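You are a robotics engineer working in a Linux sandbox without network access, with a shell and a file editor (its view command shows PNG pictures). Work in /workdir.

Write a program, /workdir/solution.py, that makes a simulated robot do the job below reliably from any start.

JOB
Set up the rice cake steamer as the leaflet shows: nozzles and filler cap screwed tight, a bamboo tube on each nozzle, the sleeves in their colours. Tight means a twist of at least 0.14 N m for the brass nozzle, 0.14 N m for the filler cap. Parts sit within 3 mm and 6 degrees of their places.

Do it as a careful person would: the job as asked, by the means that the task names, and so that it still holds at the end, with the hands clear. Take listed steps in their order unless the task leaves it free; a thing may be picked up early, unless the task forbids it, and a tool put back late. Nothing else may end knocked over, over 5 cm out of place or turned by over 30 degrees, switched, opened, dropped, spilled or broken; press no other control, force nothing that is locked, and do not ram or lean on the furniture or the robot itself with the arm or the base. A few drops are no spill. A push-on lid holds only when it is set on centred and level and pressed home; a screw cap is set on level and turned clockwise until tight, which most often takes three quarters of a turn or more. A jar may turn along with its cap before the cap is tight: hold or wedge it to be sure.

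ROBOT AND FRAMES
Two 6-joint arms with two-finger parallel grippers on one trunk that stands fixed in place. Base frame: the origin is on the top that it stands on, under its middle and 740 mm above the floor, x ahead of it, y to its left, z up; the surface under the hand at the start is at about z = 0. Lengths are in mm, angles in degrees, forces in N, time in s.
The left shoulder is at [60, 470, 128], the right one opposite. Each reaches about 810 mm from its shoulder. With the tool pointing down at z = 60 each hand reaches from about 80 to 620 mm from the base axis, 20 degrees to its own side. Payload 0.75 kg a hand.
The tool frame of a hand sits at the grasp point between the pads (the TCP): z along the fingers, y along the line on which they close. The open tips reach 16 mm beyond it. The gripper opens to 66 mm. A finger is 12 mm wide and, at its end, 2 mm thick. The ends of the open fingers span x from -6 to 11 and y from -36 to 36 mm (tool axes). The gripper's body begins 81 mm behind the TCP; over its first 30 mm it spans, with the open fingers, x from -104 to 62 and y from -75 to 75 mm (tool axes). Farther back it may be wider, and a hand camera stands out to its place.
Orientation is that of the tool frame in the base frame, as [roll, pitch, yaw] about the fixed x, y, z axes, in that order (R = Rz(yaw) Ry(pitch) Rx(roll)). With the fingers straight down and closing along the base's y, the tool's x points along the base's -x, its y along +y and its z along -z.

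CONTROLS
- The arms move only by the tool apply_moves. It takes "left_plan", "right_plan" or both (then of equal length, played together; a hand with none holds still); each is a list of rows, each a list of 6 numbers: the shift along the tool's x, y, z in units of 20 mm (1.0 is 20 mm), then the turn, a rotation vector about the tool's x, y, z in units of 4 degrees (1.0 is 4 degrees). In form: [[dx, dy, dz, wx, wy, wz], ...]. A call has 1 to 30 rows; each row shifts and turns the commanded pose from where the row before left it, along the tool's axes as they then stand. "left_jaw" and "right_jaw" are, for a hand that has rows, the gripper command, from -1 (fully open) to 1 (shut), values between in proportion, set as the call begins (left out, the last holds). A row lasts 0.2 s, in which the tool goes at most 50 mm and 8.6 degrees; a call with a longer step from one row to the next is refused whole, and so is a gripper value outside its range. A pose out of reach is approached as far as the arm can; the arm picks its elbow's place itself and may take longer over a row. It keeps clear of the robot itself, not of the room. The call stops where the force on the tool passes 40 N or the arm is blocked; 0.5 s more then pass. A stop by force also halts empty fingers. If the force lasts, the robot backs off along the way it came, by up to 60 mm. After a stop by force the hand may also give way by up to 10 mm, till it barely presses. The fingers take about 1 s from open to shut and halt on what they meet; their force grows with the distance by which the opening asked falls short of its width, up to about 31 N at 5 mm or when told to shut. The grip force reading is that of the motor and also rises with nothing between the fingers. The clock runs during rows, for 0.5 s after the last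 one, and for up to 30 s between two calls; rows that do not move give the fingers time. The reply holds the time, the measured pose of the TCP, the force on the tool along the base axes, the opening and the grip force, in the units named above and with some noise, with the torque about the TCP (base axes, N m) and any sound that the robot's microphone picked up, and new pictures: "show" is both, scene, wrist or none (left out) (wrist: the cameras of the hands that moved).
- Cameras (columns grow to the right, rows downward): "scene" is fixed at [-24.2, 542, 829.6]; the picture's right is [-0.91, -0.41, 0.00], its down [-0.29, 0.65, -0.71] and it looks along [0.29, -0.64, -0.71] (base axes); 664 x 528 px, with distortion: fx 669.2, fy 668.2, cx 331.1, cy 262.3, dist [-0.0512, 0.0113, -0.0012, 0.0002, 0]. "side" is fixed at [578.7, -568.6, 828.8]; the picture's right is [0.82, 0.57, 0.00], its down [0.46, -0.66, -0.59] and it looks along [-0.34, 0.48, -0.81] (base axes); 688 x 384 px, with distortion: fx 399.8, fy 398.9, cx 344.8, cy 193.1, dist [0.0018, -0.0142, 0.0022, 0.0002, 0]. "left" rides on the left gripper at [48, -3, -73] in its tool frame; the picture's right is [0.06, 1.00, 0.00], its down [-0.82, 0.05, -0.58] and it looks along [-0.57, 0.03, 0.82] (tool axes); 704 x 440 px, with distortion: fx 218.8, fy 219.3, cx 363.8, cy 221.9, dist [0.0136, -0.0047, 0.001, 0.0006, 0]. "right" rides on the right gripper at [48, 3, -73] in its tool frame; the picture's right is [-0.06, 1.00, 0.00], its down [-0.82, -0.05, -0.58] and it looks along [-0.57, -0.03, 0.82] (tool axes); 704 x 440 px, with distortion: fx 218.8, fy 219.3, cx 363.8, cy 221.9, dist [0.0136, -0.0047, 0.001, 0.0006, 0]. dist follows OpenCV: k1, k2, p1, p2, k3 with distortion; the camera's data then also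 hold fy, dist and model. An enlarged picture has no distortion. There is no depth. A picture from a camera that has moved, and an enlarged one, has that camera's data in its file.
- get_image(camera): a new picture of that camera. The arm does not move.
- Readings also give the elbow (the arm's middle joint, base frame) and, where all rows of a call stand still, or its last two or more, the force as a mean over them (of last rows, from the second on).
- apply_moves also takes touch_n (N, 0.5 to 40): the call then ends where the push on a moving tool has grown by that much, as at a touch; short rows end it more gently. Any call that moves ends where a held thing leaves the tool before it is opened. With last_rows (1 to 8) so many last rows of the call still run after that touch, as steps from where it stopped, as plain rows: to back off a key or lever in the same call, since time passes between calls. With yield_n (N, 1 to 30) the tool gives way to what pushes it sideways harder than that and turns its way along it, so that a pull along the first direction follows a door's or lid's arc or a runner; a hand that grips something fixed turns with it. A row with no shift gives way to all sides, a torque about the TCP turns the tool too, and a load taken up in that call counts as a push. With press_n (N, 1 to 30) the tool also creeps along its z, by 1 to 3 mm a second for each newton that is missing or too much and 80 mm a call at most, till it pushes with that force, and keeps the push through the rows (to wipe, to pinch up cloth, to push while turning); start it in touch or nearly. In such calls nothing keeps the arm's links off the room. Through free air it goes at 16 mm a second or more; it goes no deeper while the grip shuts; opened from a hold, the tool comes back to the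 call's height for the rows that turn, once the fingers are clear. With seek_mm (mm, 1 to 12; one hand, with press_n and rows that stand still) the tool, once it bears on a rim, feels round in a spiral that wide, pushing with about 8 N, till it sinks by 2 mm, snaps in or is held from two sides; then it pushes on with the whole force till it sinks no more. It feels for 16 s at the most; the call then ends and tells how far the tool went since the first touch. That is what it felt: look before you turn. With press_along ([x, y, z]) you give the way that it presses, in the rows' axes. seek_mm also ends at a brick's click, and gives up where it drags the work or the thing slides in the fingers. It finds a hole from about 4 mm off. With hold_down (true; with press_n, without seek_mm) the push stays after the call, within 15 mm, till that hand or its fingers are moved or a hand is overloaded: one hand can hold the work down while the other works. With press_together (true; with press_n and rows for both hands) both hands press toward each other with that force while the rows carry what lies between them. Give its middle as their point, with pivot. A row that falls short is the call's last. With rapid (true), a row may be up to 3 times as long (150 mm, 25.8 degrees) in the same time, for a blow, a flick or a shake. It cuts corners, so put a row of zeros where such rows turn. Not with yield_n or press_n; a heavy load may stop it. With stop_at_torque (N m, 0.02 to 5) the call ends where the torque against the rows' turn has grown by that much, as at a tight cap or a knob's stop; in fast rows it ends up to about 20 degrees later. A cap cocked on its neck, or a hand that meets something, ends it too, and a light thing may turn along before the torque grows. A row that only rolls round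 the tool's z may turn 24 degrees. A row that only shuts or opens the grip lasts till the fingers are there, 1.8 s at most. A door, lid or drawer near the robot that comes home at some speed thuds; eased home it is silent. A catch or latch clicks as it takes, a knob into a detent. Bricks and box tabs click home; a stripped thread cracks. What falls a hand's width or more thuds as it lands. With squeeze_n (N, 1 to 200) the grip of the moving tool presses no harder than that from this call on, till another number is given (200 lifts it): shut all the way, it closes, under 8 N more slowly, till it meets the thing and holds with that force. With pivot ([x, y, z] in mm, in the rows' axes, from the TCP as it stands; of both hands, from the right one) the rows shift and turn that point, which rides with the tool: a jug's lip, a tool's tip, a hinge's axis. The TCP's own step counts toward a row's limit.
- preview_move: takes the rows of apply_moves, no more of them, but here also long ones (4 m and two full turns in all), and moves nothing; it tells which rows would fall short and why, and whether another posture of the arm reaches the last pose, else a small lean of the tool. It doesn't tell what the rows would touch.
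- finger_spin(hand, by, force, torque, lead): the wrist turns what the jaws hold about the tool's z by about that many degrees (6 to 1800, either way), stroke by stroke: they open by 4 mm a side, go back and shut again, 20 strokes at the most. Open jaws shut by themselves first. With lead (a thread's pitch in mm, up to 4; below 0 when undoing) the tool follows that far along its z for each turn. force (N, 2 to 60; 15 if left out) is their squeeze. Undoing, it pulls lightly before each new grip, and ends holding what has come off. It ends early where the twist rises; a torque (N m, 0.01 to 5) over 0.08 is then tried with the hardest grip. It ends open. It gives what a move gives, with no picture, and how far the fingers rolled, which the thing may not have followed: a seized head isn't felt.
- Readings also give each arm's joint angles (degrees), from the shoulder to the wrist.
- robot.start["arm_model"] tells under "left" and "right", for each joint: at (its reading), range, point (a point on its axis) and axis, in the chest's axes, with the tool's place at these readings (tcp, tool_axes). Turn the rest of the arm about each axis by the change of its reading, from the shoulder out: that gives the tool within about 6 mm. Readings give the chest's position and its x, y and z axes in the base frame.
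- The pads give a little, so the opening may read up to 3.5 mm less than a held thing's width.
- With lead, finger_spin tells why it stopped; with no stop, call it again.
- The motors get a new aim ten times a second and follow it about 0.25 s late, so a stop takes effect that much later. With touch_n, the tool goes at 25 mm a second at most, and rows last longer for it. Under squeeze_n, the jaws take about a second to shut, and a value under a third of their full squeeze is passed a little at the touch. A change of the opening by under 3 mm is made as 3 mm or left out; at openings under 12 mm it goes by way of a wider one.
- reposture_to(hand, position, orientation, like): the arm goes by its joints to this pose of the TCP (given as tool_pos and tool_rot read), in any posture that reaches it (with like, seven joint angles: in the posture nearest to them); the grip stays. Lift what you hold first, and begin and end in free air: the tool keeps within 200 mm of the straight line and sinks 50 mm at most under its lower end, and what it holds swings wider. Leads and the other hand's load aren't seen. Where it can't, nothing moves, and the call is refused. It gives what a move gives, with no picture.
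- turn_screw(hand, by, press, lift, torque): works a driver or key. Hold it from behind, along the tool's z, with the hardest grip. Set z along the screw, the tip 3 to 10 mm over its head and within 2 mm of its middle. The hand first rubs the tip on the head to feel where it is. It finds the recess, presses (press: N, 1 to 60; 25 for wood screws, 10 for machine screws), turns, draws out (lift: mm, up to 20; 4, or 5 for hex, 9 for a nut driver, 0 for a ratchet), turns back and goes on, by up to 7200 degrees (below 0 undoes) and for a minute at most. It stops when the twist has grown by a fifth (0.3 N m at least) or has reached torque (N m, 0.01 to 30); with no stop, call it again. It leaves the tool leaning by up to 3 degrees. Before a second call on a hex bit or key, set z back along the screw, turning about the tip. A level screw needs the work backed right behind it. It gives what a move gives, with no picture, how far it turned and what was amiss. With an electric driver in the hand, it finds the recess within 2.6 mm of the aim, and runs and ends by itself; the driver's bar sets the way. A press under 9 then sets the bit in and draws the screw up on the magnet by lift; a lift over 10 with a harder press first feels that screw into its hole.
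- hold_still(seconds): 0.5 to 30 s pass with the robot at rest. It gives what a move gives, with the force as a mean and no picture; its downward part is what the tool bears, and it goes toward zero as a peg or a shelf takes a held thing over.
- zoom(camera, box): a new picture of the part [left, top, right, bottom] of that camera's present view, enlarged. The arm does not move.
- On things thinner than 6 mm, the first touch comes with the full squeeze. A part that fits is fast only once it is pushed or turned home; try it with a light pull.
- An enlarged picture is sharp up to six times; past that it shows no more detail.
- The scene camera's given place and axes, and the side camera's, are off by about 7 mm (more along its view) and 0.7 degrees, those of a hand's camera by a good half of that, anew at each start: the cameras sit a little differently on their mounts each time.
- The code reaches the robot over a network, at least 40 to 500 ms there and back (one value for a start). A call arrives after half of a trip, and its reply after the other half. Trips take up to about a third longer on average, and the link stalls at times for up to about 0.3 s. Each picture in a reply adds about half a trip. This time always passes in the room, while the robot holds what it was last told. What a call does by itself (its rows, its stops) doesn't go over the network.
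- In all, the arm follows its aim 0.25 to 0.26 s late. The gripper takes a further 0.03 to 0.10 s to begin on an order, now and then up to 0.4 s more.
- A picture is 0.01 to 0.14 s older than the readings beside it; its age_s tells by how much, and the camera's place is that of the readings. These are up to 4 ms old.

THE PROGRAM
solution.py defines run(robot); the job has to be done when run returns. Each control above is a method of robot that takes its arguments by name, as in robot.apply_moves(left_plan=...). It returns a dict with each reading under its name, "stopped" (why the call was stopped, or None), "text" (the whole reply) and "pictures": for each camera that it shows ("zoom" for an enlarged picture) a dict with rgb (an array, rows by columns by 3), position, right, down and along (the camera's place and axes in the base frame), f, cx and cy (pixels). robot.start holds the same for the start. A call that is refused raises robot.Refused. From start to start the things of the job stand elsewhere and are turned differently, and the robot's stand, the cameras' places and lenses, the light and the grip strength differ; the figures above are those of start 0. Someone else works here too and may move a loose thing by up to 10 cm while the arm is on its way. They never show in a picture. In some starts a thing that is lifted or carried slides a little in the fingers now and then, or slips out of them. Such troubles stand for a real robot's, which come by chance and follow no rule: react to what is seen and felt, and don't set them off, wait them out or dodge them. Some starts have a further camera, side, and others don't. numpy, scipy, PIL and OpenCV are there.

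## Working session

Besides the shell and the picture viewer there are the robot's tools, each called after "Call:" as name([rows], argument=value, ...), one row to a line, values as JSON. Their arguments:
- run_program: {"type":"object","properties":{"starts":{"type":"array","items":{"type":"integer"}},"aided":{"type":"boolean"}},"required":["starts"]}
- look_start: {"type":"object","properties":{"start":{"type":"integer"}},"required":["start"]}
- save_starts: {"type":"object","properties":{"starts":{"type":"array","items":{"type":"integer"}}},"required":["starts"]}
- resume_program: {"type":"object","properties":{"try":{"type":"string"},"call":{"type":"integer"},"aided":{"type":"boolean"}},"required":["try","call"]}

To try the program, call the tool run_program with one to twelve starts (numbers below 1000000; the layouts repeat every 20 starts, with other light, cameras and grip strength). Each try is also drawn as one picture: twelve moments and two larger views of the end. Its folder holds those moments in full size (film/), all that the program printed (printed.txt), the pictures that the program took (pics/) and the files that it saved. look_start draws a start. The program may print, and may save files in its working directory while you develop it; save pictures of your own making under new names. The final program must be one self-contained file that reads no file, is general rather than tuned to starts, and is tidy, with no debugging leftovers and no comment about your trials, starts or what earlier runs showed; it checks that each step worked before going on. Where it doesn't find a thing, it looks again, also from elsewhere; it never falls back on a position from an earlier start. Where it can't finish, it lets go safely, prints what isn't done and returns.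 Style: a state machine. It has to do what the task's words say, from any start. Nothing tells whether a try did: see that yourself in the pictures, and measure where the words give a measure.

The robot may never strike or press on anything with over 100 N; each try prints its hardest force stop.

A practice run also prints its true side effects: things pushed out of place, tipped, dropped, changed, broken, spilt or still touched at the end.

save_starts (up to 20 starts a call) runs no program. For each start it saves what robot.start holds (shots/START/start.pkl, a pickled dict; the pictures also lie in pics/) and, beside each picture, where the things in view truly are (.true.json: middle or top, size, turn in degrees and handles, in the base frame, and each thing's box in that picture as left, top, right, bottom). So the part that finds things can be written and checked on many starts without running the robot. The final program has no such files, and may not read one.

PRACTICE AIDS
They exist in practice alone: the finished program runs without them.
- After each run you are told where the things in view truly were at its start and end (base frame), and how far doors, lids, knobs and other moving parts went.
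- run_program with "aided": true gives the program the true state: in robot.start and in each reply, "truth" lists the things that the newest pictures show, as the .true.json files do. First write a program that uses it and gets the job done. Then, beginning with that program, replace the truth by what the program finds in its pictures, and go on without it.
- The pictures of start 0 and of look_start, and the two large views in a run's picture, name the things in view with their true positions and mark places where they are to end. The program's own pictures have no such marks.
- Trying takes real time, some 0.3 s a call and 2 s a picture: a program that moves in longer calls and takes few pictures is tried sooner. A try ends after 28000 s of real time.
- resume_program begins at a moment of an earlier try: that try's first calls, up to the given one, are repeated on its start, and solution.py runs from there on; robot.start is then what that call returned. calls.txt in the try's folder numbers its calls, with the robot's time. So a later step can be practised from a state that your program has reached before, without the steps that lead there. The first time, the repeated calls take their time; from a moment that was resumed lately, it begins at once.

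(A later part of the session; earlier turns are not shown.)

```bash
cd /workdir && cat src/60_eyes.py
```

```text
# ---------------------------------------------------------------- finding the things

SIGHTLINE = about_y(-14 * DEG) @ UP     # along which the hand's camera sees well past the fingers, in tool axes
SQUARE = 48.0


def squares(xs, ys):
    """The middles of the squares that tile a stretch of the table."""
    return np.array(list(itertools.product(np.arange(*xs, SQUARE), np.arange(*ys, SQUARE), [0.0])))


def tint(rgb):
    """Red against green and green against blue, whatever the brightness."""
    return -np.diff(np.log(np.asarray(rgb) + 4.0))


def level(frame):
    """The boiler's frame set upright on the table, its lid staying where it is."""
    return pose(about_z(heading(frame)), place(frame, BOILER_PIVOT) * [1, 1, 0])


def fit_boiler(view, body, guess, reach, yaws):
    """Fits the lid, then the fittings on it, turned by any of these angles, and then the whole."""
    give = [0.08, 0.08, 0.05, 15, 15, 15]
    lid = locate(view, body[:1], [guess], give, reach, pivot=BOILER_PIVOT, level=False)
    spun = [aligned(lid.pose, guess) @ pose(about_z(yaw * DEG)) for yaw in yaws]
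    fits = matches(view, body[1:], spun, give, 10, pivot=BOILER_PIVOT, count=5)
    return best_of([refine(view, body, fit.pose, give, pivot=BOILER_PIVOT) for fit in fits[:2]])


class Eyes:
    """Finds the things in the hands' pictures and keeps the scene up to date."""

    def __init__(self, scene):
        self.scene = scene

    def screens(self, without=(), mounted=True):
        """The parts, which may hide what is looked at."""
        poses = {arm.held: arm.tool @ arm.held.grip for arm in self.scene.arms if arm.held}
        return [(part.shape, poses.get(part, part.pose)) for part in self.scene.parts
                if (mounted or part.site is None) and part not in without]

    def vantages(self, arm, target, distances, step=20):
        """Postures from which the camera looks at the target from these distances."""
        clearance, found = self.scene.gauge(arm, FULL_OPENING, alone=True), []
        for azimuth, lean, distance in itertools.product(range(0, 360, step), (-10, 5, 20, 35), distances):
            rotation = pointing(azimuth * DEG, lean * DEG)
            joints = arm.solve(pose(rotation, target - rotation @ (arm.eye[:3, 3] + distance * SIGHTLINE)))
            if joints is not None and strain(joints) < 3.5 and clearance(joints) > 28:
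                found.append(joints)
        return found

    def go_and_see(self, arm, vantages, merit=lambda joints: 0.0):
        """Goes to the best of the vantages, the length of the way counting against it."""
        if not vantages:
            raise Setback(f"no vantage for the {arm.name} arm")
        start = arm.joints
        self.scene.make_way(arm)
        self.scene.travel(arm, max(vantages, key=lambda joints: merit(joints) - abs(joints - start).max()),
                          opening=None if arm.held else FULL_OPENING)

    def overviews(self, arms, targets):
        """Whole pictures from above these points, with the arms that took them."""
        for arm, target in itertools.product(arms, np.array(targets, float)):
            vantages = self.vantages(arm, target, (420, 480))
            if vantages:
                self.go_and_see(arm, vantages, lambda joints: -strain(joints))
                yield arm, arm.picture()

    def find_leaflet(self):
        """Finds the leaflet by its drawing of the boiler from above."""
        guesses = [shift(*square) @ DRAWING_POSE for square in squares((300, 750), (-450, 400))]
        give = [0.12, 0.05, 0.08, 15, 15, 15]
        for arm, view in self.overviews(self.scene.arms[::-1], [(480, -150, 60), (420, -300, 60), (480, 100, 60)]):
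            for rough in matches(view, DRAWING, guesses, give, SQUARE / 2)[:2]:
                near = arm.picture(rough.pose[:3, 3], 85)
                fit = locate(near, DRAWING, [rough.pose], give, 12, level=False)
                if fit.score > 0.65:
                    self.scene.drawing, self.scene.floor = fit.pose, LOOSE_TOP
                    return self.read_drawing(near, fit.pose)
        raise Setback("the leaflet is not to be seen")

    @staticmethod
    def read_drawing(view, frame):
        """The colour of the sleeve at each site: of the three rings the reddest, the greenest and the other."""
        rings = [place(frame, centre + 10.2 * circle(24)) for centre in DRAWN_SITES[:FILLER]]
        redness = [tint(np.median(view.colours(view.project(ring)), axis=0))[0] for ring in rings]
        return [("green", "yellow", "red")[rank] for rank in np.argsort(np.argsort(redness))]

    def find_boiler(self):
        """Finds the boiler, wherever it stands and however it is turned."""
        guesses = [shift(*square) for square in squares((100, 520), (-300, 320))]
        give, body = [0.06, 0.06, 0.1, 15, 15, 15], self.scene.boiler_body()
        for arm, view in self.overviews(self.scene.arms[::-1], [(270, -30, 80), (200, -100, 80), (300, 120, 80)]):
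            for rough in matches(view, body[:1], guesses, give, SQUARE / 2, pivot=BOILER_PIVOT)[:2]:
                near = arm.picture(place(rough.pose, BOILER_PIVOT), 125)
                fit = fit_boiler(near, body, rough.pose, 20, range(0, 360, 5))
                if fit.score > 0.7:
                    self.scene.boiler_astray = False
                    return self.scene.move_boiler(level(fit.pose))
        raise Setback("the boiler is not to be seen")

    def calibrate(self, arm, calibration):
        """Looks at the fingertips, and at the boiler from the postures that tell most about the arm's errors."""
        looks, failed = 0, []

        def merit(joints):
            return (np.linalg.slogdet(calibration.doubt(arm, joints))[1]
                    - 9 * sum(abs(joints - other).max() < 0.3 for other in failed))

        while looks < 5 or arm not in calibration.fingertips:
            if len(failed) > 3 or looks > 8:
                raise Setback(f"the {arm.name} arm could not be calibrated")
            middle = place(self.scene.boiler, BOILER_PIVOT)
            self.go_and_see(arm, self.vantages(arm, middle, (210, 270)), merit)
            if arm not in calibration.fingertips:
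                self.sight_fingertips(arm, calibration)
            doubt = np.sqrt(np.diag(calibration.doubt(arm, arm.joints))[3:].max())
            view = arm.picture(middle, 130 if doubt > 3 else 100)
            fit = fit_boiler(view, BARE_BOILER, self.scene.boiler, min(60, 8 + 3 * doubt), (-6, -3, 0, 3, 6))
            if fit.score > 0.7 and calibration.add_sighting(arm, view, fit):
                self.scene.boiler, looks = calibration.boiler, looks + 1
            else:
                failed.append(arm.joints)

    @staticmethod
    def sight_fingertips(arm, calibration):
        view = arm.picture(place(arm.tool, FINGERTIPS), 62)
        view.pose, view.masked[:] = arm.mount, 0
        guesses = [shift(*arm.mount[:3, 2] * depth) for depth in (-10, -5, 0, 5, 10)]
        fit = locate(view, finger_wire(arm.opening), guesses, [0.003] * 3 + [5] * 3, 13,
                     pivot=FINGERTIPS, level=False, count=8)
        if fit.score > 0.75:
            calibration.fingertips[arm] = place(inverse(arm.mount) @ fit.pose, FINGERTIPS)
            calibration.update()

    def search(self):
        """Looks over the table, first where the missing parts are likeliest, till none is missing."""
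        scene, table = self.scene, squares((-70, 560), (-528, 540))
        columns = scene.columns(scene.parts)
        free = (np.linalg.norm(table[:, None, :2] - columns[:, :2], axis=2) > columns[:, 2]).all(1)
        table = table[free & (place(inverse(scene.drawing), table)[:, 2] > 0)]
        centre, spread = (scene.boiler[:3, 3], 300) if scene.last_seen is None else (scene.last_seen, 100)
        chances = np.exp(-np.linalg.norm((table - centre)[:, :2], axis=1) / spread)
        targets = [*itertools.product((40, 220, 400), (-380, -190, 0, 190, 380), [20.0]), centre * [1, 1, 0]]
        stops = [(arm, joints, scene.in_sight(arm, joints, table + 20 * UP)) for arm in scene.arms
                 for target in targets if target[1] * arm.side > -100
                 for joints in self.vantages(arm, np.array(target), (400,), step=45)]
        for _ in range(min(16, len(stops))):
            if not scene.missing():
                break
            starts = {arm: arm.joints for arm in scene.arms}
            arm, joints, seen = stops.pop(np.argmax([chances @ seen / (3 + abs(joints - starts[arm]).max())
                                                     for arm, joints, seen in stops]))
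            self.go_and_see(arm, [joints])
            view = arm.picture(place(arm.tool @ arm.eye, (0, -140, 400)), 220)
            self.spot_parts(arm, view, table[view.shows(view.project(table + 20 * UP))])
            chances[seen] *= 0.15
        if scene.missing():
            raise Setback("not to be seen: " + ", ".join(str(Part(kind, None, colour)) for kind, colour in scene.missing()))
        scene.floor = TRAY_TOP

    def spot_parts(self, arm, view, spots):
        """Adds the missing parts that show at these spots and still look right when enlarged."""
        give, guesses = [0.003, 0.003, 0.001, 10, 10, 2], [shift(*spot + 2 * UP) for spot in spots]
        found = [(fit, Part(kind, fit.pose)) for kind in {kind for kind, _ in self.scene.missing()}
                 for fit in matches(view, [(SHAPES[kind], np.zeros(3))], guesses, give, SQUARE / 2, count=14)]
        for rough, part in sorted(found, key=lambda entry: -entry[0].score):
            if rough.score > 0.68 and self.is_missing(view, part):
                near = arm.picture(part.middle, part.shape.high / 2 + 25)
                fit = locate(near, part.body, [part.pose], give, 8, self.screens())
                part.pose = upright(fit.pose)
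                if fit.score > 0.7 and self.is_missing(near, part):
                    self.scene.parts.append(part)

    def is_missing(self, view, part):
        """Whether a part stands free and is coloured like a missing one. It is given that one's colour."""
        if any(np.linalg.norm((other.middle - part.middle)[:2]) < 28 for other in self.scene.parts):
            return False
        seen = tint(colour_of(view, part.shape, part.pose, self.screens()))
        for kind, colour in self.scene.missing():
            _, least, most = STOCK[kind, colour]
            if kind == part.kind and (seen > least).all() and (seen < most).all():
                part.colour = colour
                return True
        return False

    def sight(self, arm, part, reach):
        """Finds a loose part exactly, within reach of where it was last seen."""
        view = arm.picture(part.middle, part.shape.high / 2 + 10 + reach)
        fit = locate(view, part.body, [part.pose], [0.003, 0.003, 0.001, 20, 20, 0.7], reach, self.screens([part]))
        if fit.score < 0.55 or np.linalg.norm(fit.pose[:3, 3] - part.pose[:3, 3]) > 1.5 * reach:
            self.scene.forget(part)
            raise Setback(f"{part} is not where it was")
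        part.pose = upright(fit.pose)

    def sight_boiler(self, arm, site=None):
        """Finds the boiler exactly, going by all but what is at the site. Returns the picture."""
        scene = self.scene
        tallest = max([part.top for part in scene.parts if part.site is not None] + [STUD_TOP])
        view = arm.picture(place(scene.boiler, UP * (20 + 0.6 * tallest)), 75 + tallest / 3)
        screens = self.screens(mounted=False) + [(part.shape, part.pose) for part in scene.mounted(site)]
        arguments = view, scene.boiler_body(site)
        give = [0.004, 0.004, 0.02, 4, 4, 1.5]
        fit = refine(*arguments, level(scene.boiler), give, screens, BOILER_PIVOT)
        if fit.score < 0.8:
            spun = [level(scene.boiler) @ pose(about_z(yaw * DEG)) for yaw in (-6, -3, 0, 3, 6)]
            fit = best_of([fit, locate(*arguments, spun, give, 20, screens, BOILER_PIVOT, count=5)])
        if fit.score < 0.55:
            scene.boiler_astray = True
            raise Setback("the boiler is not where it was")
        scene.move_boiler(fit.pose)
        return view

    def sight_held(self, arm):
        """Measures how the part lies in the fingers."""
        part, pivot = arm.held, UP * pinch_height(arm.held.grip)
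        view = arm.picture(place(arm.tool @ part.grip, UP * min(part.shape.high / 2, 25)), part.shape.high / 2 + 24)
        guess, give = view.tool @ part.grip, [0.006, 0.04, 0.001, 3, 1, 3]
        fit = refine(view, part.body, guess, give, pivot=pivot, reaches=(16, 10, 7, 5, 3, 2))
        for enough, swings, sinks in ((0.8, range(-20, 21, 5), (-7, 0)), (0.6, range(-48, 49, 6), (-28, -14, 0))):
            if fit.score < enough:
                slid = [guess @ nudge(np.array([0, swing * DEG, 0, 0, 0, 0]), pivot) @ shift(0, 0, sink)
                        for swing in swings for sink in sinks]
                fit = best_of([fit, locate(view, part.body, slid, give, 9, pivot=pivot, level=False, count=8)])
        if fit.score < 0.5:
            raise Setback(f"{part} is not to be made out in the fingers")
        part.grip = aligned(inverse(view.tool) @ fit.pose, part.grip)

    def sight_seat(self, arm, site, kind):
        """The pose at which a part of this kind will sit at the site, as seen from close by."""
        below = max(self.scene.mounted(site), key=lambda part: part.seat, default=None)
        shape, foot = (below.shape, below.seat) if below else (NECK if site == FILLER else STUD, 0.0)
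        guess = below.pose if kind == "sleeve" else self.scene.boiler @ shift(*SITES[site] + UP * foot)
        view = arm.picture(place(guess, UP * (shape.high - 10)), 45 if kind == "sleeve" else 25)
        give = 0.015 if kind == "sleeve" else 0.001
        fit = refine(view, [(shape, np.zeros(3))], guess, [give, give, 0.001, 1, 1, 0.5], self.screens([below]),
                     UP * shape.low, (12, 8, 5, 3, 2))
        return (fit.pose if fit.score > 0.5 else guess) @ shift(0, 0, SEATS[kind] - foot)

    def follow(self, arm, part):
        """Finds a part on the boiler from between the fingers; the boiler has moved as that part has."""
        view = arm.picture(part.middle, part.shape.high / 2 + 22)
        fit = locate(view, part.body, [part.pose], [0.003, 0.003, 0.001, 4, 4, 0.5], 6, self.screens([part]))
        if fit.score < 0.45:
            raise Setback(f"{part} is not to be made out on the boiler")
        moved = shift(*(fit.pose - part.pose)[:2, 3], 0)
        frame = moved @ part.pose
        self.scene.move_boiler(moved @ self.scene.boiler)
        part.pose = frame

    def inspect(self, arm, part):
        """Measures from aside how a part sits on the boiler, and a sleeve's tube too. Returns what was measured."""
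        scene, height = self.scene, part.shape.high
        marks = place(part.pose, np.outer([max(0.1 * height, 92 - part.seat), height], UP))

        def merit(joints):
            sightline = unit(place(arm.chain(joints)[0], arm.eye[:3, 3]) - part.middle)
            return (2 * scene.in_sight(arm, joints, marks, scene.mounted(part.site)).sum()
                    - 8 * max(0, sightline[2] - 0.8) - 0.3 * strain(joints))

        between = (part.middle + place(scene.boiler, BOILER_PIVOT)) / 2
        self.go_and_see(arm, self.vantages(arm, between, (200, 250)), merit)
        view = self.sight_boiler(arm, part.site)
        parts = [*scene.mounted(part.site, "tube"), part] if part.kind == "sleeve" else [part]
        for each in parts:
            self.measure(view, each)
        return parts

    def measure(self, view, part):
        scene, screens = self.scene, self.screens([part])
        seat = scene.seat(part.site, part.kind)
        if part.kind == "sleeve":
            tube = scene.mounted(part.site, "tube")[0]
            seat = tube.pose @ shift(0, 0, SEATS["sleeve"] - SEATS["tube"])
        fit = best_of([])
        for height in np.arange(0, RIMS[part.kind] - SEATS[part.kind], 3.0):
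            fit = best_of([fit, refine(view, part.body, seat @ shift(0, 0, height), [0.05, 0.05, 0.001, 0.7, 0.7, 3],
                                       screens, 10 * UP)])
            if fit.score > 0.8 and height > 0:
                break
        if fit.score < 0.5:
            for other in scene.mounted(part.site):
                if other.seat >= part.seat:
                    scene.forget(other)
            raise Setback(f"{part} is not on the boiler")
        part.pose, part.seat = fit.pose, (inverse(scene.boiler) @ fit.pose)[2, 3]
```

```bash
cd /workdir && cat src/50_scene.py src/30_shapes.py
```

```text
# ---------------------------------------------------------------- what stands where, and ways between it

# Upright columns (x, y, radius, top) that enclose the camera pole and the arms' bases.
FIXTURES = [(0, 0, 52, 50), (0, 0, 38, 105), (-25, 0, 35, 900)] + [
    (x, side * 470, radius, top) for side in (1, -1) for x, radius, top in ((60, 102, 22), (60, 65, 175), (-80, 62, 65))]
TABLE_SIDES = 600.0
LEAFLET_TOP, LOOSE_TOP, TRAY_TOP = 265.0, 115.0, 20.0


@dataclass(eq=False)
class Part:
    kind: str
    pose: np.ndarray
    colour: str = None
    site: int = None            # where on the boiler it sits
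    seat: float = 0.0           # how high its foot is there
    fast: bool = False          # whether it was screwed tight, or pushed or slid all the way
    done: bool = False          # whether it was then seen in its place
    grip: np.ndarray = None     # its pose in the tool frame while it is held

    def __str__(self):
        return f"the {self.colour} sleeve" if self.colour else f"the {self.kind}"

    @property
    def shape(self):
        return SHAPES[self.kind]

    @property
    def body(self):
        return [(self.shape, np.zeros(3))]

    @property
    def middle(self):
        return place(self.pose, UP * (self.shape.low + self.shape.high) / 2)

    @property
    def top(self):
        return max(column[3] for column in self.columns())

    def spheres(self, frame):
        """Spheres that stay within its ends and reach its widest radius."""
        shape = self.shape
        inset = min(shape.radius, shape.high / 2)
        axis = np.outer(np.linspace(inset, shape.high - inset, int(shape.high / 25) + 1), UP)
        centres = (axis[:, None] + circle(6) * (shape.radius - inset)).reshape(-1, 3)
        return np.c_[place(frame, centres), np.full(len(centres), inset)]

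    def columns(self):
        if tilt(self.pose) < 10 * DEG:
            return [(*self.middle[:2], self.shape.radius, self.pose[2, 3] + self.shape.high)]
        return [(x, y, radius, z + radius) for x, y, z, radius in self.spheres(self.pose)]


class Scene:
    """The things found so far, and how near an arm comes to them."""

    def __init__(self, arms):
        self.arms = arms
        self.parts = []
        self.boiler = None
        self.boiler_origin = None   # where it stood before a hand moved it
        self.boiler_astray = False  # whether it has to be looked for
        self.vacated = []           # level places from which parts were taken
        self.drawing = None         # pose of the leaflet's drawing from above
        self.floor = LEAFLET_TOP    # how high the things may be that have not been found
        self.last_seen = None       # where a missing part was
        self.random = np.random.default_rng(0)

    def nearest_arms(self, point):
        return sorted(self.arms, key=lambda arm: np.linalg.norm(point - arm.shoulder))

    def loose(self, kind, colour):
        return [part for part in self.parts if (part.kind, part.colour, part.site) == (kind, colour, None)]

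    def missing(self):
        return [sort for sort, (count, *_) in STOCK.items()
                if sum((part.kind, part.colour) == sort for part in self.parts) < count]

    def forget(self, part):
        """Gives up a part's place: it has to be looked for."""
        self.parts.remove(part)
        self.last_seen, self.floor, part.site = part.middle, LOOSE_TOP, None

    def seat(self, site, kind):
        return self.boiler @ shift(*SITES[site] + UP * SEATS[kind])

    def mounted(self, site, kind=None):
        return [part for part in self.parts if part.site is not None and part.site == site and kind in (None, part.kind)]

    def misfit(self, part):
        """How far a mounted part is from its place, as a share of what is allowed."""
        local = inverse(self.seat(part.site, part.kind)) @ part.pose
        middle = UP * part.shape.high / 2
        return max(np.linalg.norm(place(local, middle) - middle) / 3, tilt(local) / (6 * DEG))

    def boiler_body(self, without=None):
        """The boiler with what is mounted on it, but for one site."""
        body = BARE_BOILER[:1]
        for site, (stud, offset) in enumerate(BARE_BOILER[1:]):
            if site != without:
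                body += [(part.shape, offset + UP * part.seat) for part in self.mounted(site)] or [(stud, offset)]
        return body

    def move_boiler(self, frame):
        for part in self.parts:
            if part.site is not None:
                part.pose = frame @ inverse(self.boiler) @ part.pose
        self.boiler = frame

    def columns(self, without=()):
        columns = list(FIXTURES)
        if self.boiler is not None:
            boiler = [(0, 0, 89, 78), (0, 84, 36, 66), (0, -84, 36, 66)]
            boiler += [(x, y, stud.radius, STUD_TOP) for stud, (x, y, _) in BARE_BOILER[1:]]
            columns += [(*place(self.boiler, (x, y, 0))[:2], radius, top) for x, y, radius, top in boiler]
        for part in self.parts:
            if part.grip is None and part not in without:
                columns += part.columns()
        return np.array(columns, float)

    def gauge(self, arm, opening=None, without=(), alone=False, floor=None):
        """A function that tells the arm's least clearance at given joint angles; if alone, as if empty and by itself."""
        columns, floor = self.columns(without), self.floor if floor is None else floor
        other = self.arms[1 - self.arms.index(arm)]
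        neighbour = other.spheres(other.rest if alone else other.joints, FULL_OPENING)
        opening = arm.opening if opening is None else opening

        def clearance(joints):
            spheres = arm.spheres(joints, opening)
            if arm.held and not alone:
                spheres = np.r_[arm.held.spheres(arm.chain(joints)[0] @ arm.held.grip), spheres]
            centres, radii = spheres[:, :3], spheres[:, 3]
            beside = np.linalg.norm(centres[:, None, :2] - columns[:, :2], axis=2) - columns[:, 2]
            above = centres[:, 2:] - columns[:, 3]
            gaps = np.where((beside > 0) & (above > 0), np.hypot(beside, above), np.maximum(beside, above)).min(1)
            apart = (np.linalg.norm(centres[:, None] - neighbour[:, :3], axis=2) - neighbour[:, 3]).min(1) - 25
            gaps = np.min([gaps, apart, TABLE_SIDES - abs(centres[:, 1]), centres[:, 2] - floor], axis=0)
            if self.drawing is not None:
                before = place(inverse(self.drawing), centres)[:, 2]
                gaps = np.minimum(gaps, np.maximum(before, centres[:, 2] - LEAFLET_TOP) - 10)
            return (gaps - radii).min()

        return clearance

    def in_sight(self, arm, joints, points, without=()):
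        """Which points the hand's camera would see from this posture: steeply, past the fingers and unscreened."""
        tool, links, _ = arm.chain(joints)
        camera = tool @ arm.eye
        x, y, depth = place(inverse(camera), points).T
        distance = np.linalg.norm(points - camera[:3, 3], axis=1)
        seen = ((abs(x) < 1.0 * depth) & (y < -0.08 * depth) & (y > -0.8 * depth) & (distance < 600)
                & (camera[2, 3] - points[:, 2] > 0.64 * distance))
        rays = points[seen, None] + np.linspace(0.01, 0.9, 22)[:, None] ** 1.5 * (camera[:3, 3] - points[seen, None])
        columns, limbs = self.columns(without), np.linspace(links[1:3], links[2:4], 7).reshape(-1, 3)
        beside = np.linalg.norm(rays[:, :, None, :2] - columns[:, :2], axis=3) - columns[:, 2]
        seen[seen] = ~(((beside < 0) & (rays[:, :, 2:] < columns[:, 3]))
                       .any((1, 2)) | (np.linalg.norm(rays[:, :, None] - limbs, axis=3) < 38).any((1, 2)))
        return seen

    def route(self, arm, goal, margin=18.0):
        """Postures to pass through, the last of them the goal, that keep clear of everything."""
        clearance, start = self.gauge(arm), arm.joints
        reach = np.array([550, 550, 400, 250, 250, 110])

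        def length(a, b):
            return np.linalg.norm((a - b) * reach)

        def free(a, b):
            stops = np.linspace(a, b, int(length(a, b) / 12) + 3)[1:-1]
            return all(clearance(joints) >= min(margin, *(gap + 0.08 * length(joints, end) for end, gap in ends))
                       for joints in self.random.permutation(stops))

        ends = [(end, clearance(end) - 2) for end in (start, goal)]
        if free(start, goal):
            return [goal]
        spread = np.array([0.25, 0.2, 0.2, 0.1, 0.15, 0.3])
        drawn_in = [np.r_[end[0], arm.rest[1:5], end[5]] for end in (start, goal, arm.rest)]
        for scale in (0.5, 1.0, 2.0):
            stops = (start + self.random.random((150, 1)) * (goal - start)
                     + scale * (self.random.normal(size=(150, 6)) * spread + [0, -0.25, 0, 0, 0.15, 0]))
            stops = [stop for stop in np.clip(stops, JOINT_LOW, JOINT_HIGH) if clearance(stop) > margin]
            stops = sorted(stops, key=lambda stop: length(start, stop) + length(stop, goal))[:60] + drawn_in
            outward = [stop for stop in stops if free(start, stop)]
            inward = [stop for stop in stops if free(stop, goal)]
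            ways = sorted(itertools.product(outward, inward),
                          key=lambda way: length(start, way[0]) + length(*way) + length(way[1], goal))
            for first, second in ways[:40]:
                if first is second:
                    return [first, goal]
                if free(first, second):
                    return [first, second, goal]
        raise Setback(f"no clear way for the {arm.name} arm")

    def travel(self, arm, goal, pace=1.0, opening=None):
        arm.play(self.route(arm, goal), pace, opening)

    def park(self, arm):
        if abs(arm.joints - arm.rest).max() > 5 * DEG:
            self.travel(arm, arm.rest, 0.7 if arm.held else 1.0)

    def make_way(self, arm):
        self.park(self.arms[1 - self.arms.index(arm)])
# ---------------------------------------------------------------- shapes of the things

# The boiler's frame stands on the table under its middle; x points away from the filler.
SITES = np.array([(13.5, 50.4, 0), (52.15, 0, 0), (13.5, -50.4, 0), (-48.15, 0, 0)])
FILLER = 3
STUD_TOP = 89.0
LID = Solid([(0, 77.2), (80.7, 77.2), (81.8, 76.3), (85.0, 69.6), (0, 69.5)])
STUD = Solid([(0, 89), (2.74, 89, BORE), (4.7, 89), (5, 88.5), (5, 86.5), (5.7, 86), (5.7, 78.6), (0, 78.6)], BRASS)
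NECK = Solid([(0, 89), (7.8, 89, BORE), (9.8, 89), (10.7, 87.4), (10.7, 77.9), (0, 77.9)], BRASS)
BOILER_PIVOT = np.array([0, 0, 80.0])
BARE_BOILER = [(LID, np.zeros(3))] + [(NECK if site == FILLER else STUD, SITES[site]) for site in range(4)]

# The leaflet's drawing of the boiler from above, in the boiler's axes; how it leans and how high its middle is.
DRAWN_SITES = 0.595 * SITES
DRAWING = [(Solid([(0, 0.1), (radius, 0.1), (radius, 0), (0, 0)], kind), centre) for radius, kind, centre
           in zip((51, 11.1, 11.1, 11.1, 11.1), (DARK, ANY, ANY, ANY, DARK), [np.zeros(3), *DRAWN_SITES])]
DRAWING_POSE = pose(about_y(-60 * DEG), (0, 0, 66))

# A part's frame lies in the middle of its foot.
SHAPES = {
    "cap": Solid([(0, 19.5), (17.8, 19.5, ANY), (18.6, 17.5), (18.6, 2), (18, 0), (0, 0)]),
    "nozzle": Solid([(0, 36.5), (4, 36.5, BORE), (8.8, 36.5, ANY), (10.6, 33.1), (10.6, 15.4), (14.9, 15.4, ANY),
                     (15.2, 14.4), (15.2, 0), (0, 0)]),
    "tube": Solid([(0, 110), (10.8, 110, RICE), (14.2, 110, ANY), (15.3, 107.8), (15.3, 37.6), (17.6, 37.5),
                   (17.6, 35.7), (15.3, 34.7), (15.3, 1), (14.3, 0), (0, 0)]),
    "sleeve": Solid([(17.5, 0), (16, 1.5), (16, 38.5), (17.5, 40), (18.9, 40), (20.4, 38.5), (20.4, 1.5), (18.9, 0),
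                     (17.5, 0)], hollow=16),
    "stud": STUD,
    "neck": NECK,
}
# What there is of each kind and colour: how many, and the least and the most of their tint.
STOCK = {("cap", None): (1, (-0.6, -0.3), (0.35, 0.45)),
         ("nozzle", None): (3, (-0.15, 0.45), (0.6, 2.0)),
         ("tube", None): (3, (0.0, 0.05), (0.6, 0.95)),
         ("sleeve", "red"): (1, (0.65, -0.3), (1.6, 0.75)),
         ("sleeve", "yellow"): (1, (0.1, 0.85), (0.65, 2.0)),
         ("sleeve", "green"): (1, (-0.9, 0.25), (0.1, 1.2))}
# How high a mounted part's foot stands, and how high it is when it meets what it goes on.
SEATS = {"cap": 78.3, "nozzle": 78.0, "tube": 93.4, "sleeve": 131.0}
RIMS = {"cap": STUD_TOP, "nozzle": STUD_TOP, "tube": 114.5, "sleeve": 203.4}
THREAD_START, THREAD_PITCH = 85.0, 2.0

# The hand, in the tool frame, with y counted outward from a pad.
PINCH = np.array([1.0, 0, 11.0])
FINGERTIPS = np.array([3.5, 0, 14.7])
FINGER_HULL = np.array([(8.8, 0, 14.7), (-1.7, 0, 14.7), (19, 4.5, -33), (19, 23, -33), (28, 5, -45), (28, 26, -47),
                        (-27, 5, -47), (-27, 26, -47), (-22, 23, -33), (26, 5, -66), (26, 26, -66), (-20, 5, -66)])
FINGER_EDGES = [((8.8, 0, 14.7), (-1.7, 0, 14.7), (0, -1, 0)), ((8.8, 0, 14.7), (11.4, 6, 1.7), (1, 0, 0.3)),
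                ((-1.7, 0, 14.7), (-7.8, 1.8, -0.3), (0, -1, 0))]
# Spheres (x, y, z, radius) that fill a finger and the rest of the hand.
FINGER_SPHERES = np.array([(3.5, 1, 10, 5), (-3, 4, 0, 5), (6, 4, 0, 5), (-8, 8, -12, 7), (8, 8, -12, 7),
                           (-13, 12, -25, 9), (10, 12, -25, 9), (-16, 15, -43, 12), (16, 15, -45, 12),
                           (-9, 16, -62, 14), (9, 16, -62, 14)])
PALM_SPHERES = np.array([(x, y, -86, 17) for x in (-10, 10) for y in (-62, -37, -12, 12, 37, 62)]
                        + [(52, 0, -81, 12), (32, 0, -87, 10), (-90, 8, -115, 27), (-90, -8, -115, 27),
                           (-55, 0, -125, 18), (-8, 0, -122, 36), (0, 0, -165, 38), (0, 0, -200, 42)])


def both_fingers(points, opening):
    """Points of one finger, for the left and the right one."""
    return [(np.asarray(points, float) + [0, opening / 2, 0]) * [1, side, 1] for side in (1, -1)]


def finger_wire(opening):
    starts, ends, outward = zip(*FINGER_EDGES)
    columns = both_fingers(starts, opening), both_fingers(ends, opening), both_fingers(outward, 0)
    return [(Wire(list(zip(*map(np.concatenate, columns)))), np.zeros(3))]
```

```bash
cd /workdir && cat src/10_geometry.py src/20_fit.py
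```

```text
"""Sets up the rice cake steamer: filler cap, nozzles, tubes, sleeves.

Lengths are in mm and angles in radians. A pose is a 4 x 4 matrix, in the base frame unless said otherwise.
"""
import itertools
from contextlib import suppress
from dataclasses import dataclass

import cv2
import numpy as np

DEG = np.pi / 180
UP = np.array([0.0, 0.0, 1.0])


class Setback(Exception):
    """A step did not work; it may be tried again."""


# ---------------------------------------------------------------- geometry

def turn(vector):
    """Rotation matrix of a rotation vector."""
    return cv2.Rodrigues(np.asarray(vector, float))[0]


def turn_of(matrix):
    """Rotation vector of a rotation matrix or pose."""
    return cv2.Rodrigues(np.ascontiguousarray(matrix[:3, :3]))[0].ravel()


def about_y(angle):
    c, s = np.cos(angle), np.sin(angle)
    return np.array([[c, 0, s], [0, 1, 0], [-s, 0, c]])


def about_z(angle):
    c, s = np.cos(angle), np.sin(angle)
    return np.array([[c, -s, 0], [s, c, 0], [0, 0, 1]])


def pose(rotation=None, position=(0, 0, 0)):
    result = np.eye(4)
    result[:3, 3] = position
    if rotation is not None:
        result[:3, :3] = rotation
    return result


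def shift(*position):
    return pose(None, position)


def inverse(frame):
    return pose(frame[:3, :3].T, -frame[:3, :3].T @ frame[:3, 3])


def place(frame, points):
    """Points given in a frame, expressed in that frame's parent."""
    return np.asarray(points, float) @ frame[:3, :3].T + frame[:3, 3]


def nudge(twist, pivot=(0, 0, 0)):
    """The pose that turns by twist[:3] about the pivot and shifts by twist[3:]."""
    rotation = turn(twist[:3])
    return pose(rotation, twist[3:] + pivot - rotation @ pivot)


def twist_of(frame, pivot=(0, 0, 0)):
    return np.r_[turn_of(frame), place(frame, pivot) - pivot]


def unit(vectors):
    return vectors / (np.linalg.norm(vectors, axis=-1, keepdims=True) + 1e-12)


def upright(frame):
    """The nearest pose whose z points straight up."""
    return pose(about_z(heading(frame)), frame[:3, 3])


def aligned(frame, like):
    """The frame, spun about its own z to come nearest to the other."""
    return frame @ pose(about_z(heading(inverse(frame) @ like)))


def heading(frame):
    return np.arctan2(frame[1, 0] - frame[0, 1], frame[0, 0] + frame[1, 1])


def tilt(frame):
    return np.arccos(np.clip(frame[2, 2], -1, 1))


def pointing(azimuth, lean=0.0):
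    """Tool orientation: fingers down, leaning toward the azimuth, camera on the other side."""
    return about_z(azimuth) @ about_y(-lean) @ np.diag([-1.0, 1.0, -1.0])


# ---------------------------------------------------------------- arm kinematics

UPPER_ARM = np.array([59.55, 0.0, 300.0])
FOREARM = 300.0
HAND = 199.7
JOINT_LOW = np.array([-172, -100, 20, -150, 12, -172]) * DEG
JOINT_HIGH = np.array([172, 68, 172, 150, 123, 172]) * DEG


def chain(shoulder, joints):
    """Tool pose, and a point on and the direction of each joint's axis."""
    waist = about_z(joints[0])
    forearm = waist @ about_y(joints[1] + joints[2])
    rolled = forearm @ about_z(joints[3])
    hand = rolled @ about_y(joints[4]) @ about_z(joints[5])
    elbow = shoulder + waist @ about_y(joints[1]) @ UPPER_ARM
    wrist = elbow + forearm[:, 2] * FOREARM
    points = np.array([shoulder, shoulder, elbow, wrist, wrist, wrist])
    axes = np.array([UP, waist[:, 1], waist[:, 1], forearm[:, 2], rolled[:, 1], hand[:, 2]])
    return pose(hand, wrist + hand[:, 2] * HAND), points, axes


def joints_for(shoulder, tool):
    """Elbow-up joint angles for a tool pose; stretched toward it where it is too far."""
    wrist = tool[:3, 3] - tool[:3, 2] * HAND - shoulder
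    upper, crank = np.linalg.norm(UPPER_ARM), np.arctan2(UPPER_ARM[0], UPPER_ARM[2])
    bend = np.arccos(np.clip((wrist @ wrist - upper ** 2 - FOREARM ** 2) / (2 * upper * FOREARM), -1, 1))
    waist = np.arctan2(wrist[1], wrist[0])
    pitch = (np.arctan2(np.hypot(*wrist[:2]), wrist[2])
             - np.arctan2(FOREARM * np.sin(bend), upper + FOREARM * np.cos(bend)))
    hand = (about_z(waist) @ about_y(pitch + bend)).T @ tool[:3, :3]
    return np.array([waist, pitch - crank, bend + crank, np.arctan2(hand[1, 2], hand[0, 2]),
                     tilt(hand), np.arctan2(hand[2, 1], -hand[2, 0])])


def strain(joints):
    """How awkward a posture is: stretched, folded, or with the wrist twisted or near its ends."""
    bend, roll, wrist, spin = np.degrees(joints[2:])
    return (max(0, (62 - bend) / 18) ** 2 + max(0, (bend - 150) / 15) ** 2 + (roll / 70) ** 2
            + max(0, (35 - wrist) / 12) ** 2 + max(0, (wrist - 112) / 10) ** 2 + (spin / 150) ** 2)
# ---------------------------------------------------------------- pictures and outline fitting

# Kinds of edge: the colour direction in which the inner side differs from the outer one.
ANY, BRASS, BORE, DARK, RICE = range(5)
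EDGE_COLOURS = unit(np.array([(0, 0, 0), (.45, .15, -.88), (-.8, -.6, 0), (-1, -1, -1), (-.7, -.7, 0)], np.float32))


class View:
    """An undistorted picture with its camera's pose."""

    def __init__(self, picture):
        self.f, self.middle = picture["f"], np.array([picture["cx"], picture["cy"]])
        rgb = picture["rgb"]
        if picture.get("dist") is not None:
            ideal = np.array([[self.f, 0, picture["cx"]], [0, self.f, picture["cy"]], [0, 0, 1]])
            real = ideal.copy()
            real[1, 1] = picture["fy"]
            rgb = cv2.undistort(rgb, real, np.array(picture["dist"]), None, ideal)
        self.image = rgb.astype(np.float32)
        self.size = np.array(rgb.shape[1::-1])
        u, _, v = np.linalg.svd(np.array([picture["right"], picture["down"], picture["along"]]).T)
        self.pose = pose(u @ v, picture["position"])
        self.masked = np.zeros(rgb.shape[:2], np.uint8)
        self.joints = None
        self.maps = {}

    def pixels(self, local):
        return self.middle + self.f * local[..., :2] / np.maximum(local[..., 2:], 1.0)

    def project(self, points):
        return self.pixels(place(inverse(self.pose), points))

    def rays(self, pixels):
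        flat = (np.asarray(pixels, float) - self.middle) / self.f
        return np.concatenate([flat, np.ones(flat.shape[:-1] + (1,))], -1) @ self.pose[:3, :3].T

    def at_height(self, pixels, z):
        rays = self.rays(pixels)
        return self.pose[:3, 3] + rays * (z - self.pose[2, 3]) / np.minimum(rays[..., 2:], -1e-3)

    def shows(self, pixels):
        inside = ((pixels > 3) & (pixels < self.size - 4)).all(-1)
        column, row = np.moveaxis(np.clip(pixels, 0, self.size - 1).astype(int), -1, 0)
        return inside & (self.masked[row, column] == 0)

    def colours(self, pixels):
        grid = pixels.astype(np.float32).reshape(len(pixels), -1, 2)
        found = cv2.remap(self.image, grid, None, cv2.INTER_LINEAR, borderMode=cv2.BORDER_REPLICATE)
        return found.reshape(pixels.shape[:-1] + (3,))

    def mask(self, points, margin):
        """Leaves the hull of these points out of all fits."""
        hull = cv2.convexHull(np.clip(self.project(points), -2e4, 2e4).astype(np.int32))
        cv2.fillConvexPoly(self.masked, hull, 1)
        cv2.polylines(self.masked, [hull], True, 1, int(2 * margin) + 1)


class Solid:
    """Body of revolution. Its profile of (r, z[, kind of a visible crease]) runs over the top, outward and down."""

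    def __init__(self, profile, kind=ANY, hollow=0.0):
        self.rz = np.array([point[:2] for point in profile], float)
        self.creases = [point[2] if len(point) > 2 else None for point in profile]
        self.kind, self.hollow = kind, hollow
        steps = np.diff(self.rz, axis=0)
        self.lengths, self.along = np.linalg.norm(steps, axis=1), unit(steps)
        self.normals = self.along[:, ::-1] * [-1, 1]
        self.radius, self.low, self.high = self.rz[:, 0].max(), self.rz[:, 1].min(), self.rz[:, 1].max()
        wall = [i for i in range(self.rz[:, 1].argmax(), len(steps)) if steps[i, 1] < 0]
        self.wall = np.array([self.rz[i + j] + [0, 2e-3 * j - 1e-3] for i in wall for j in (0, 1)])[::-1]

    def contains(self, points, margin):
        r, z = np.hypot(points[..., 0], points[..., 1]), points[..., 2]
        within = r < np.interp(z, self.wall[:, 1], self.wall[:, 0]) + margin
        if self.hollow:
            within &= r > self.hollow - margin
        return within & (z > self.low - margin) & (z < self.high + margin)

    def hides(self, points, eye, margin):
        """Which of the points it screens from the eye (all in its own frame)."""
        rays = unit(eye - points)
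        a, b = (rays[:, :2] ** 2).sum(1) + 1e-9, (points[:, :2] * rays[:, :2]).sum(1)
        root = b * b - a * ((points[:, :2] ** 2).sum(1) - (self.radius + max(margin, 0)) ** 2)
        half = np.sqrt(np.maximum(root, 0))
        ends = np.array([self.low - margin, self.high + margin])
        levels = (ends - points[:, 2:]) / np.where(abs(rays[:, 2:]) < 1e-6, 1e-6, rays[:, 2:])
        near = np.maximum(np.maximum((-b - half) / a, levels.min(1)), 1.0)
        far = np.minimum(np.minimum((half - b) / a, levels.max(1)), np.linalg.norm(eye - points, axis=1))
        crossed = (root > 0) & (far > near)
        spans = near[crossed, None] + (far - near)[crossed, None] * np.linspace(0.02, 0.98, 20)
        crossed[crossed] = self.contains(points[crossed, None] + spans[..., None] * rays[crossed, None], margin).any(1)
        return crossed

    def edges(self, eye, step):
        """Points, tangents, outward directions and kinds of the edges that face the eye."""
        found = []
        away, bearing = max(np.hypot(*eye[:2]), 1e-6), np.arctan2(eye[1], eye[0])
        for i in range(1, len(self.rz) - 1):
            r, z = self.rz[i]
            count = int(np.clip(2 * np.pi * r / step, 14, 110))
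            out = circle(count, bearing + np.pi / count)
            before, after = (n[0] * (out @ eye - r) + n[1] * (eye[2] - z) > 0 for n in self.normals[i - 1:i + 1])
            rim = (before != after) & (self.along[i] @ self.normals[i - 1] < -1e-6)
            cases = [(rim, self.normals[i - 1] + self.normals[i], self.kind)]
            if self.creases[i] is not None:
                cases.append((before & after, self.along[i - 1] + self.along[i], self.creases[i]))
            for chosen, outward, kind in cases:
                u = out[chosen]
                found.append((u * r + UP * z, u[:, [1, 0, 2]] * [-1, 1, 0], u * outward[0] + UP * outward[1],
                              np.full(len(u), kind)))
        for (r, z), (nr, nz), along, length in zip(self.rz, self.normals, self.along, self.lengths):
            grazing = (nr * r + nz * (z - eye[2])) / (max(nr, 0.5) * away)
            if nr < 0.5 or length < 0.6 * step or abs(grazing) > 0.97:
                continue
            count = int(max(1, length / step * away / np.hypot(away, eye[2] - z)))
            rz = [r, z] + np.outer((np.arange(count) + 0.5) / count * length, along)
            for side in (1, -1):
                u = circle(1, bearing + side * np.arccos(grazing)).repeat(count, 0)
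                found.append((u * rz[:, :1] + UP * rz[:, 1:], u * along[0] + UP * along[1], u * nr + UP * nz,
                              np.full(count, self.kind)))
        return [np.concatenate(column) for column in zip(*found)]


class Wire:
    """Straight dark edges, each given by its two ends and its outward direction."""

    def __init__(self, lines):
        share = np.linspace(0.1, 0.9, 9)[:, None]
        start, end, outward = (np.array(column, float)[:, None] for column in zip(*lines))
        arrays = np.broadcast_arrays(start + (end - start) * share, unit(end - start), outward)
        self.samples = [array.reshape(-1, 3) for array in arrays] + [np.full(len(lines) * len(share), DARK)]

    def edges(self, eye, step):
        return self.samples

    def hides(self, points, eye, margin):
        return np.zeros(len(points), bool)


def circle(count, phase=0.0):
    angles = phase + np.arange(count) * 2 * np.pi / count
    return np.stack([np.cos(angles), np.sin(angles), np.zeros(count)], 1)


@dataclass
class Fit:
    """A body's pose as a picture shows it; marks rate the edge samples from 0 to 1."""
    pose: np.ndarray
    marks: np.ndarray
    points: np.ndarray
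    information: np.ndarray = None

    @property
    def score(self):
        return self.marks.sum() / max(len(self.marks), 20)


def outline(view, body, frame, others=(), spacing=5.0):
    """Visible edge samples of a body, a list of (shape, offset). Others, of (shape, pose), may hide some."""
    local = inverse(view.pose) @ frame
    eye = inverse(local)[:3, 3]
    found = []
    for shape, offset in body:
        points, *rest = shape.edges(eye - offset, spacing * np.linalg.norm(eye - offset) / view.f)
        found.append((points + offset, *rest))
    points, tangents, outward, kinds = (np.concatenate(column) for column in zip(*found))
    seen = view.shows(view.pixels(place(local, points))) & (place(local, points)[:, 2] > 15)
    for shape, offset in body:
        seen[seen] = ~shape.hides(points[seen] - offset, eye - offset, -0.4)
    for shape, other in others:
        into = inverse(other) @ frame
        seen[seen] = ~shape.hides(place(into, points[seen]), place(into, eye), 1.0)
    points = points[seen]
    pixels, ahead, beside = (view.pixels(place(local, points + 0.01 * way))
                             for way in (0, tangents[seen], outward[seen]))
    normals = unit(ahead - pixels)[:, ::-1] * [1, -1]
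    normals *= np.where((normals * (beside - pixels)).sum(1) < 0, -1, 1)[:, None]
    return points, pixels, normals, kinds[seen]


def edge_strength(contrast, brightness):
    return np.tanh(contrast / (4 + 0.14 * brightness))


def nearest_edges(view, pixels, normals, kinds, reach):
    """Offset along each normal of the likeliest edge within reach, and its strength."""
    step, width = (0.5, 1.0) if reach <= 5 else (1.0, 1.5)
    offsets = np.arange(-reach - step, reach + 1.5 * step, step)
    across = (normals[:, ::-1] * [-1, 1])[:, None]
    inner, outer = (sum(view.colours(pixels[:, None] + normals[:, None] * (offsets[:, None] + side) + k * across)
                        for k in (-1.5, 0, 1.5)) / 3 for side in (-width, width))
    contrast = np.where((kinds == ANY)[:, None], np.linalg.norm(inner - outer, axis=2),
                        np.maximum(((inner - outer) * EDGE_COLOURS[kinds][:, None]).sum(2), 0))
    strength = edge_strength(contrast, (inner + outer).mean(2) / 2)
    peaks = (contrast[:, 1:-1] >= contrast[:, :-2]) & (contrast[:, 1:-1] > contrast[:, 2:])
    merit = (strength + 0.15 * contrast / (contrast.max(1, keepdims=True) + 1e-6))[:, 1:-1]
    merit = merit * peaks * np.exp(-0.5 * (offsets[1:-1] / reach) ** 2)
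    rows, best = np.arange(len(pixels)), merit.argmax(1) + 1
    a, b, c = (contrast[rows, best + k] for k in (-1, 0, 1))
    fraction = np.clip(0.5 * (a - c) / np.minimum(a - 2 * b + c, -1e-6), -1, 1)
    return offsets[best] + step * fraction, np.where(merit.max(1) > 0, strength[rows, best], 0)


def refine(view, body, guess, sigma, others=(), pivot=(0, 0, 0), reaches=(8, 5, 3, 2, 2)):
    """Fits a body's outline. Sigma: how far it may turn about the pivot and shift, along its own axes."""
    frame, stiffness = guess, np.diag(1 / np.asarray(sigma, float) ** 2)
    grain = max(1.0, 0.28 * view.f / np.linalg.norm(place(guess, pivot) - view.pose[:3, 3]))
    for reach in np.multiply(reaches, grain):
        points, pixels, normals, kinds = outline(view, body, frame, others)
        if len(points) < 10:
            return Fit(frame, np.zeros(len(points)), points)
        offsets, strengths = nearest_edges(view, pixels, normals, kinds, reach)
        targets, scale = pixels + normals * offsets[:, None], max(0.5, reach / 4)
        for _ in range(4):
            local = inverse(view.pose) @ frame
            seen = place(local, points)
            errors = ((view.pixels(seen) - targets) * normals).sum(1)
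            slopes = np.c_[normals, -(normals * seen[:, :2]).sum(1) / seen[:, 2]] * (view.f / seen[:, 2:])
            slopes = slopes @ local[:3, :3]
            jacobian = np.c_[np.cross(points - pivot, slopes), slopes]
            weights = (strengths / (1 + (errors / scale) ** 2) / (2 * scale)) ** 2
            information = jacobian.T @ (jacobian * weights[:, None])
            pull = jacobian.T @ (weights * errors) + stiffness @ twist_of(inverse(guess) @ frame, pivot)
            frame = frame @ nudge(-np.linalg.solve(information + stiffness, pull), pivot)
    return Fit(frame, strengths / (1 + (errors / (1.2 * grain)) ** 4), points, information)


def edge_map(view, kind, sector):
    """Where the picture has edges of a kind whose normal lies in a 30 degree sector, at a third of its size."""
    if not view.maps:
        smooth = cv2.GaussianBlur(view.image, (0, 0), 1.2)
        view.maps["slopes"] = [cv2.Sobel(smooth, -1, *order, scale=0.28) for order in ((1, 0), (0, 1))]
        view.maps["brightness"] = smooth.mean(2)
    if (kind, sector) not in view.maps:
        dx, dy = view.maps["slopes"]
        c, s = float(np.cos(sector * 30 * DEG)), float(np.sin(sector * 30 * DEG))
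        across, along = -(dx * c + dy * s), dx * s - dy * c
        if kind == ANY:
            contrast = np.sqrt((across * across).sum(2)) - 1.5 * np.sqrt((along * along).sum(2))
        else:
            contrast = across @ EDGE_COLOURS[kind] - 1.5 * abs(along @ EDGE_COLOURS[kind])
        strength = edge_strength(np.maximum(contrast, 0), view.maps["brightness"]).astype(np.float32) ** 2
        strength = cv2.GaussianBlur(cv2.dilate(strength, np.ones((3, 3))), (0, 0), 1.5)
        view.maps[kind, sector] = np.where(view.masked, 0.15, strength)[::3, ::3].astype(np.float32)
    return view.maps[kind, sector]


def peaks_of(votes, count, window=5):
    """The highest local maxima of a map, as (value, column, row)."""
    tops = np.where(votes == cv2.dilate(votes, np.ones((window, window))), votes, -np.inf)
    best = np.argsort(-tops, axis=None)[:count]
    return [(tops.flat[i], i % votes.shape[1], i // votes.shape[1]) for i in best if np.isfinite(tops.flat[i])]


def slides(view, body, frame, others, reach, axes, count):
    """The poses, up to reach from the frame along two axes, where a body's outline matches best, after their votes."""
    points, _, normals, kinds = outline(view, body, frame, others, spacing=7.0)
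    if len(points) < 12:
        return []
    local = place(inverse(view.pose) @ frame, points)
    ticks = np.linspace(-reach, reach, 2 * int(reach * view.f / local[:, 2].mean() / 3) + 3)
    shifts = ticks[None, :, None] * axes[0] + ticks[:, None, None] * axes[1]
    cells = (view.pixels(local + (shifts @ view.pose[:3, :3])[:, :, None]) / 3).astype(np.float32)
    sectors = np.round(np.arctan2(normals[:, 1], normals[:, 0]) / (30 * DEG)).astype(int)
    sectors %= np.where(kinds == ANY, 6, 12)
    votes = np.zeros(cells.shape[:2], np.float32)
    for kind, sector in set(zip(kinds, sectors)):
        chosen = cells[:, :, (kinds == kind) & (sectors == sector)]
        votes += cv2.remap(edge_map(view, kind, sector), chosen.reshape(len(ticks), -1, 2), None, cv2.INTER_LINEAR,
                           borderValue=0.15).reshape(chosen.shape[:3]).sum(2)
    return [(vote / max(len(points), 20), shift(*shifts[row, column]) @ frame)
            for vote, column, row in peaks_of(votes, count)]


def matches(view, body, guesses, sigma, reach, others=(), pivot=(0, 0, 0), level=True, count=3):
    """Fits within reach (mm) of the guesses, best first: at the same height if level, else at the same distance."""
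    candidates, starts = [], []
    for guess in guesses:
        sightline = unit(place(guess, pivot) - view.pose[:3, 3])
        sideways = unit(np.cross(sightline, view.pose[:3, 1]))
        axes = np.eye(3) if level else (sideways, np.cross(sightline, sideways))
        candidates += slides(view, body, guess, others, reach, axes, count)
    for _, frame in sorted(candidates, key=lambda candidate: -candidate[0]):
        if len(starts) < count and all((abs(frame - other) * [60, 60, 60, 1]).max() > 3 for other in starts):
            starts.append(frame)
    fits = [refine(view, body, frame, sigma, others, pivot, (12, 8, 5, 3, 2, 2)) for frame in starts]
    return sorted(fits, key=lambda fit: -fit.score)


def best_of(fits):
    return max(fits, key=lambda fit: fit.score, default=Fit(np.eye(4), np.zeros(0), np.zeros((0, 3))))


def locate(*arguments, **options):
    return best_of(matches(*arguments, **options))


def colour_of(view, shape, frame, others=()):
    """The middling colour of what shows of a solid."""
    inside = np.concatenate([circle(12) * (r - 2) + UP * z for z in np.linspace(2, shape.high - 2, 6)
                             for r in [np.interp(z, shape.wall[:, 1], shape.wall[:, 0])]])
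    points = place(frame, inside)
    seen = view.shows(view.project(points))
    for other, at in others:
        seen &= ~other.hides(place(inverse(at), points), place(inverse(at), view.pose[:3, 3]), 1.0)
    return np.median(view.colours(view.project(points[seen])), axis=0) if seen.any() else np.ones(3)
```

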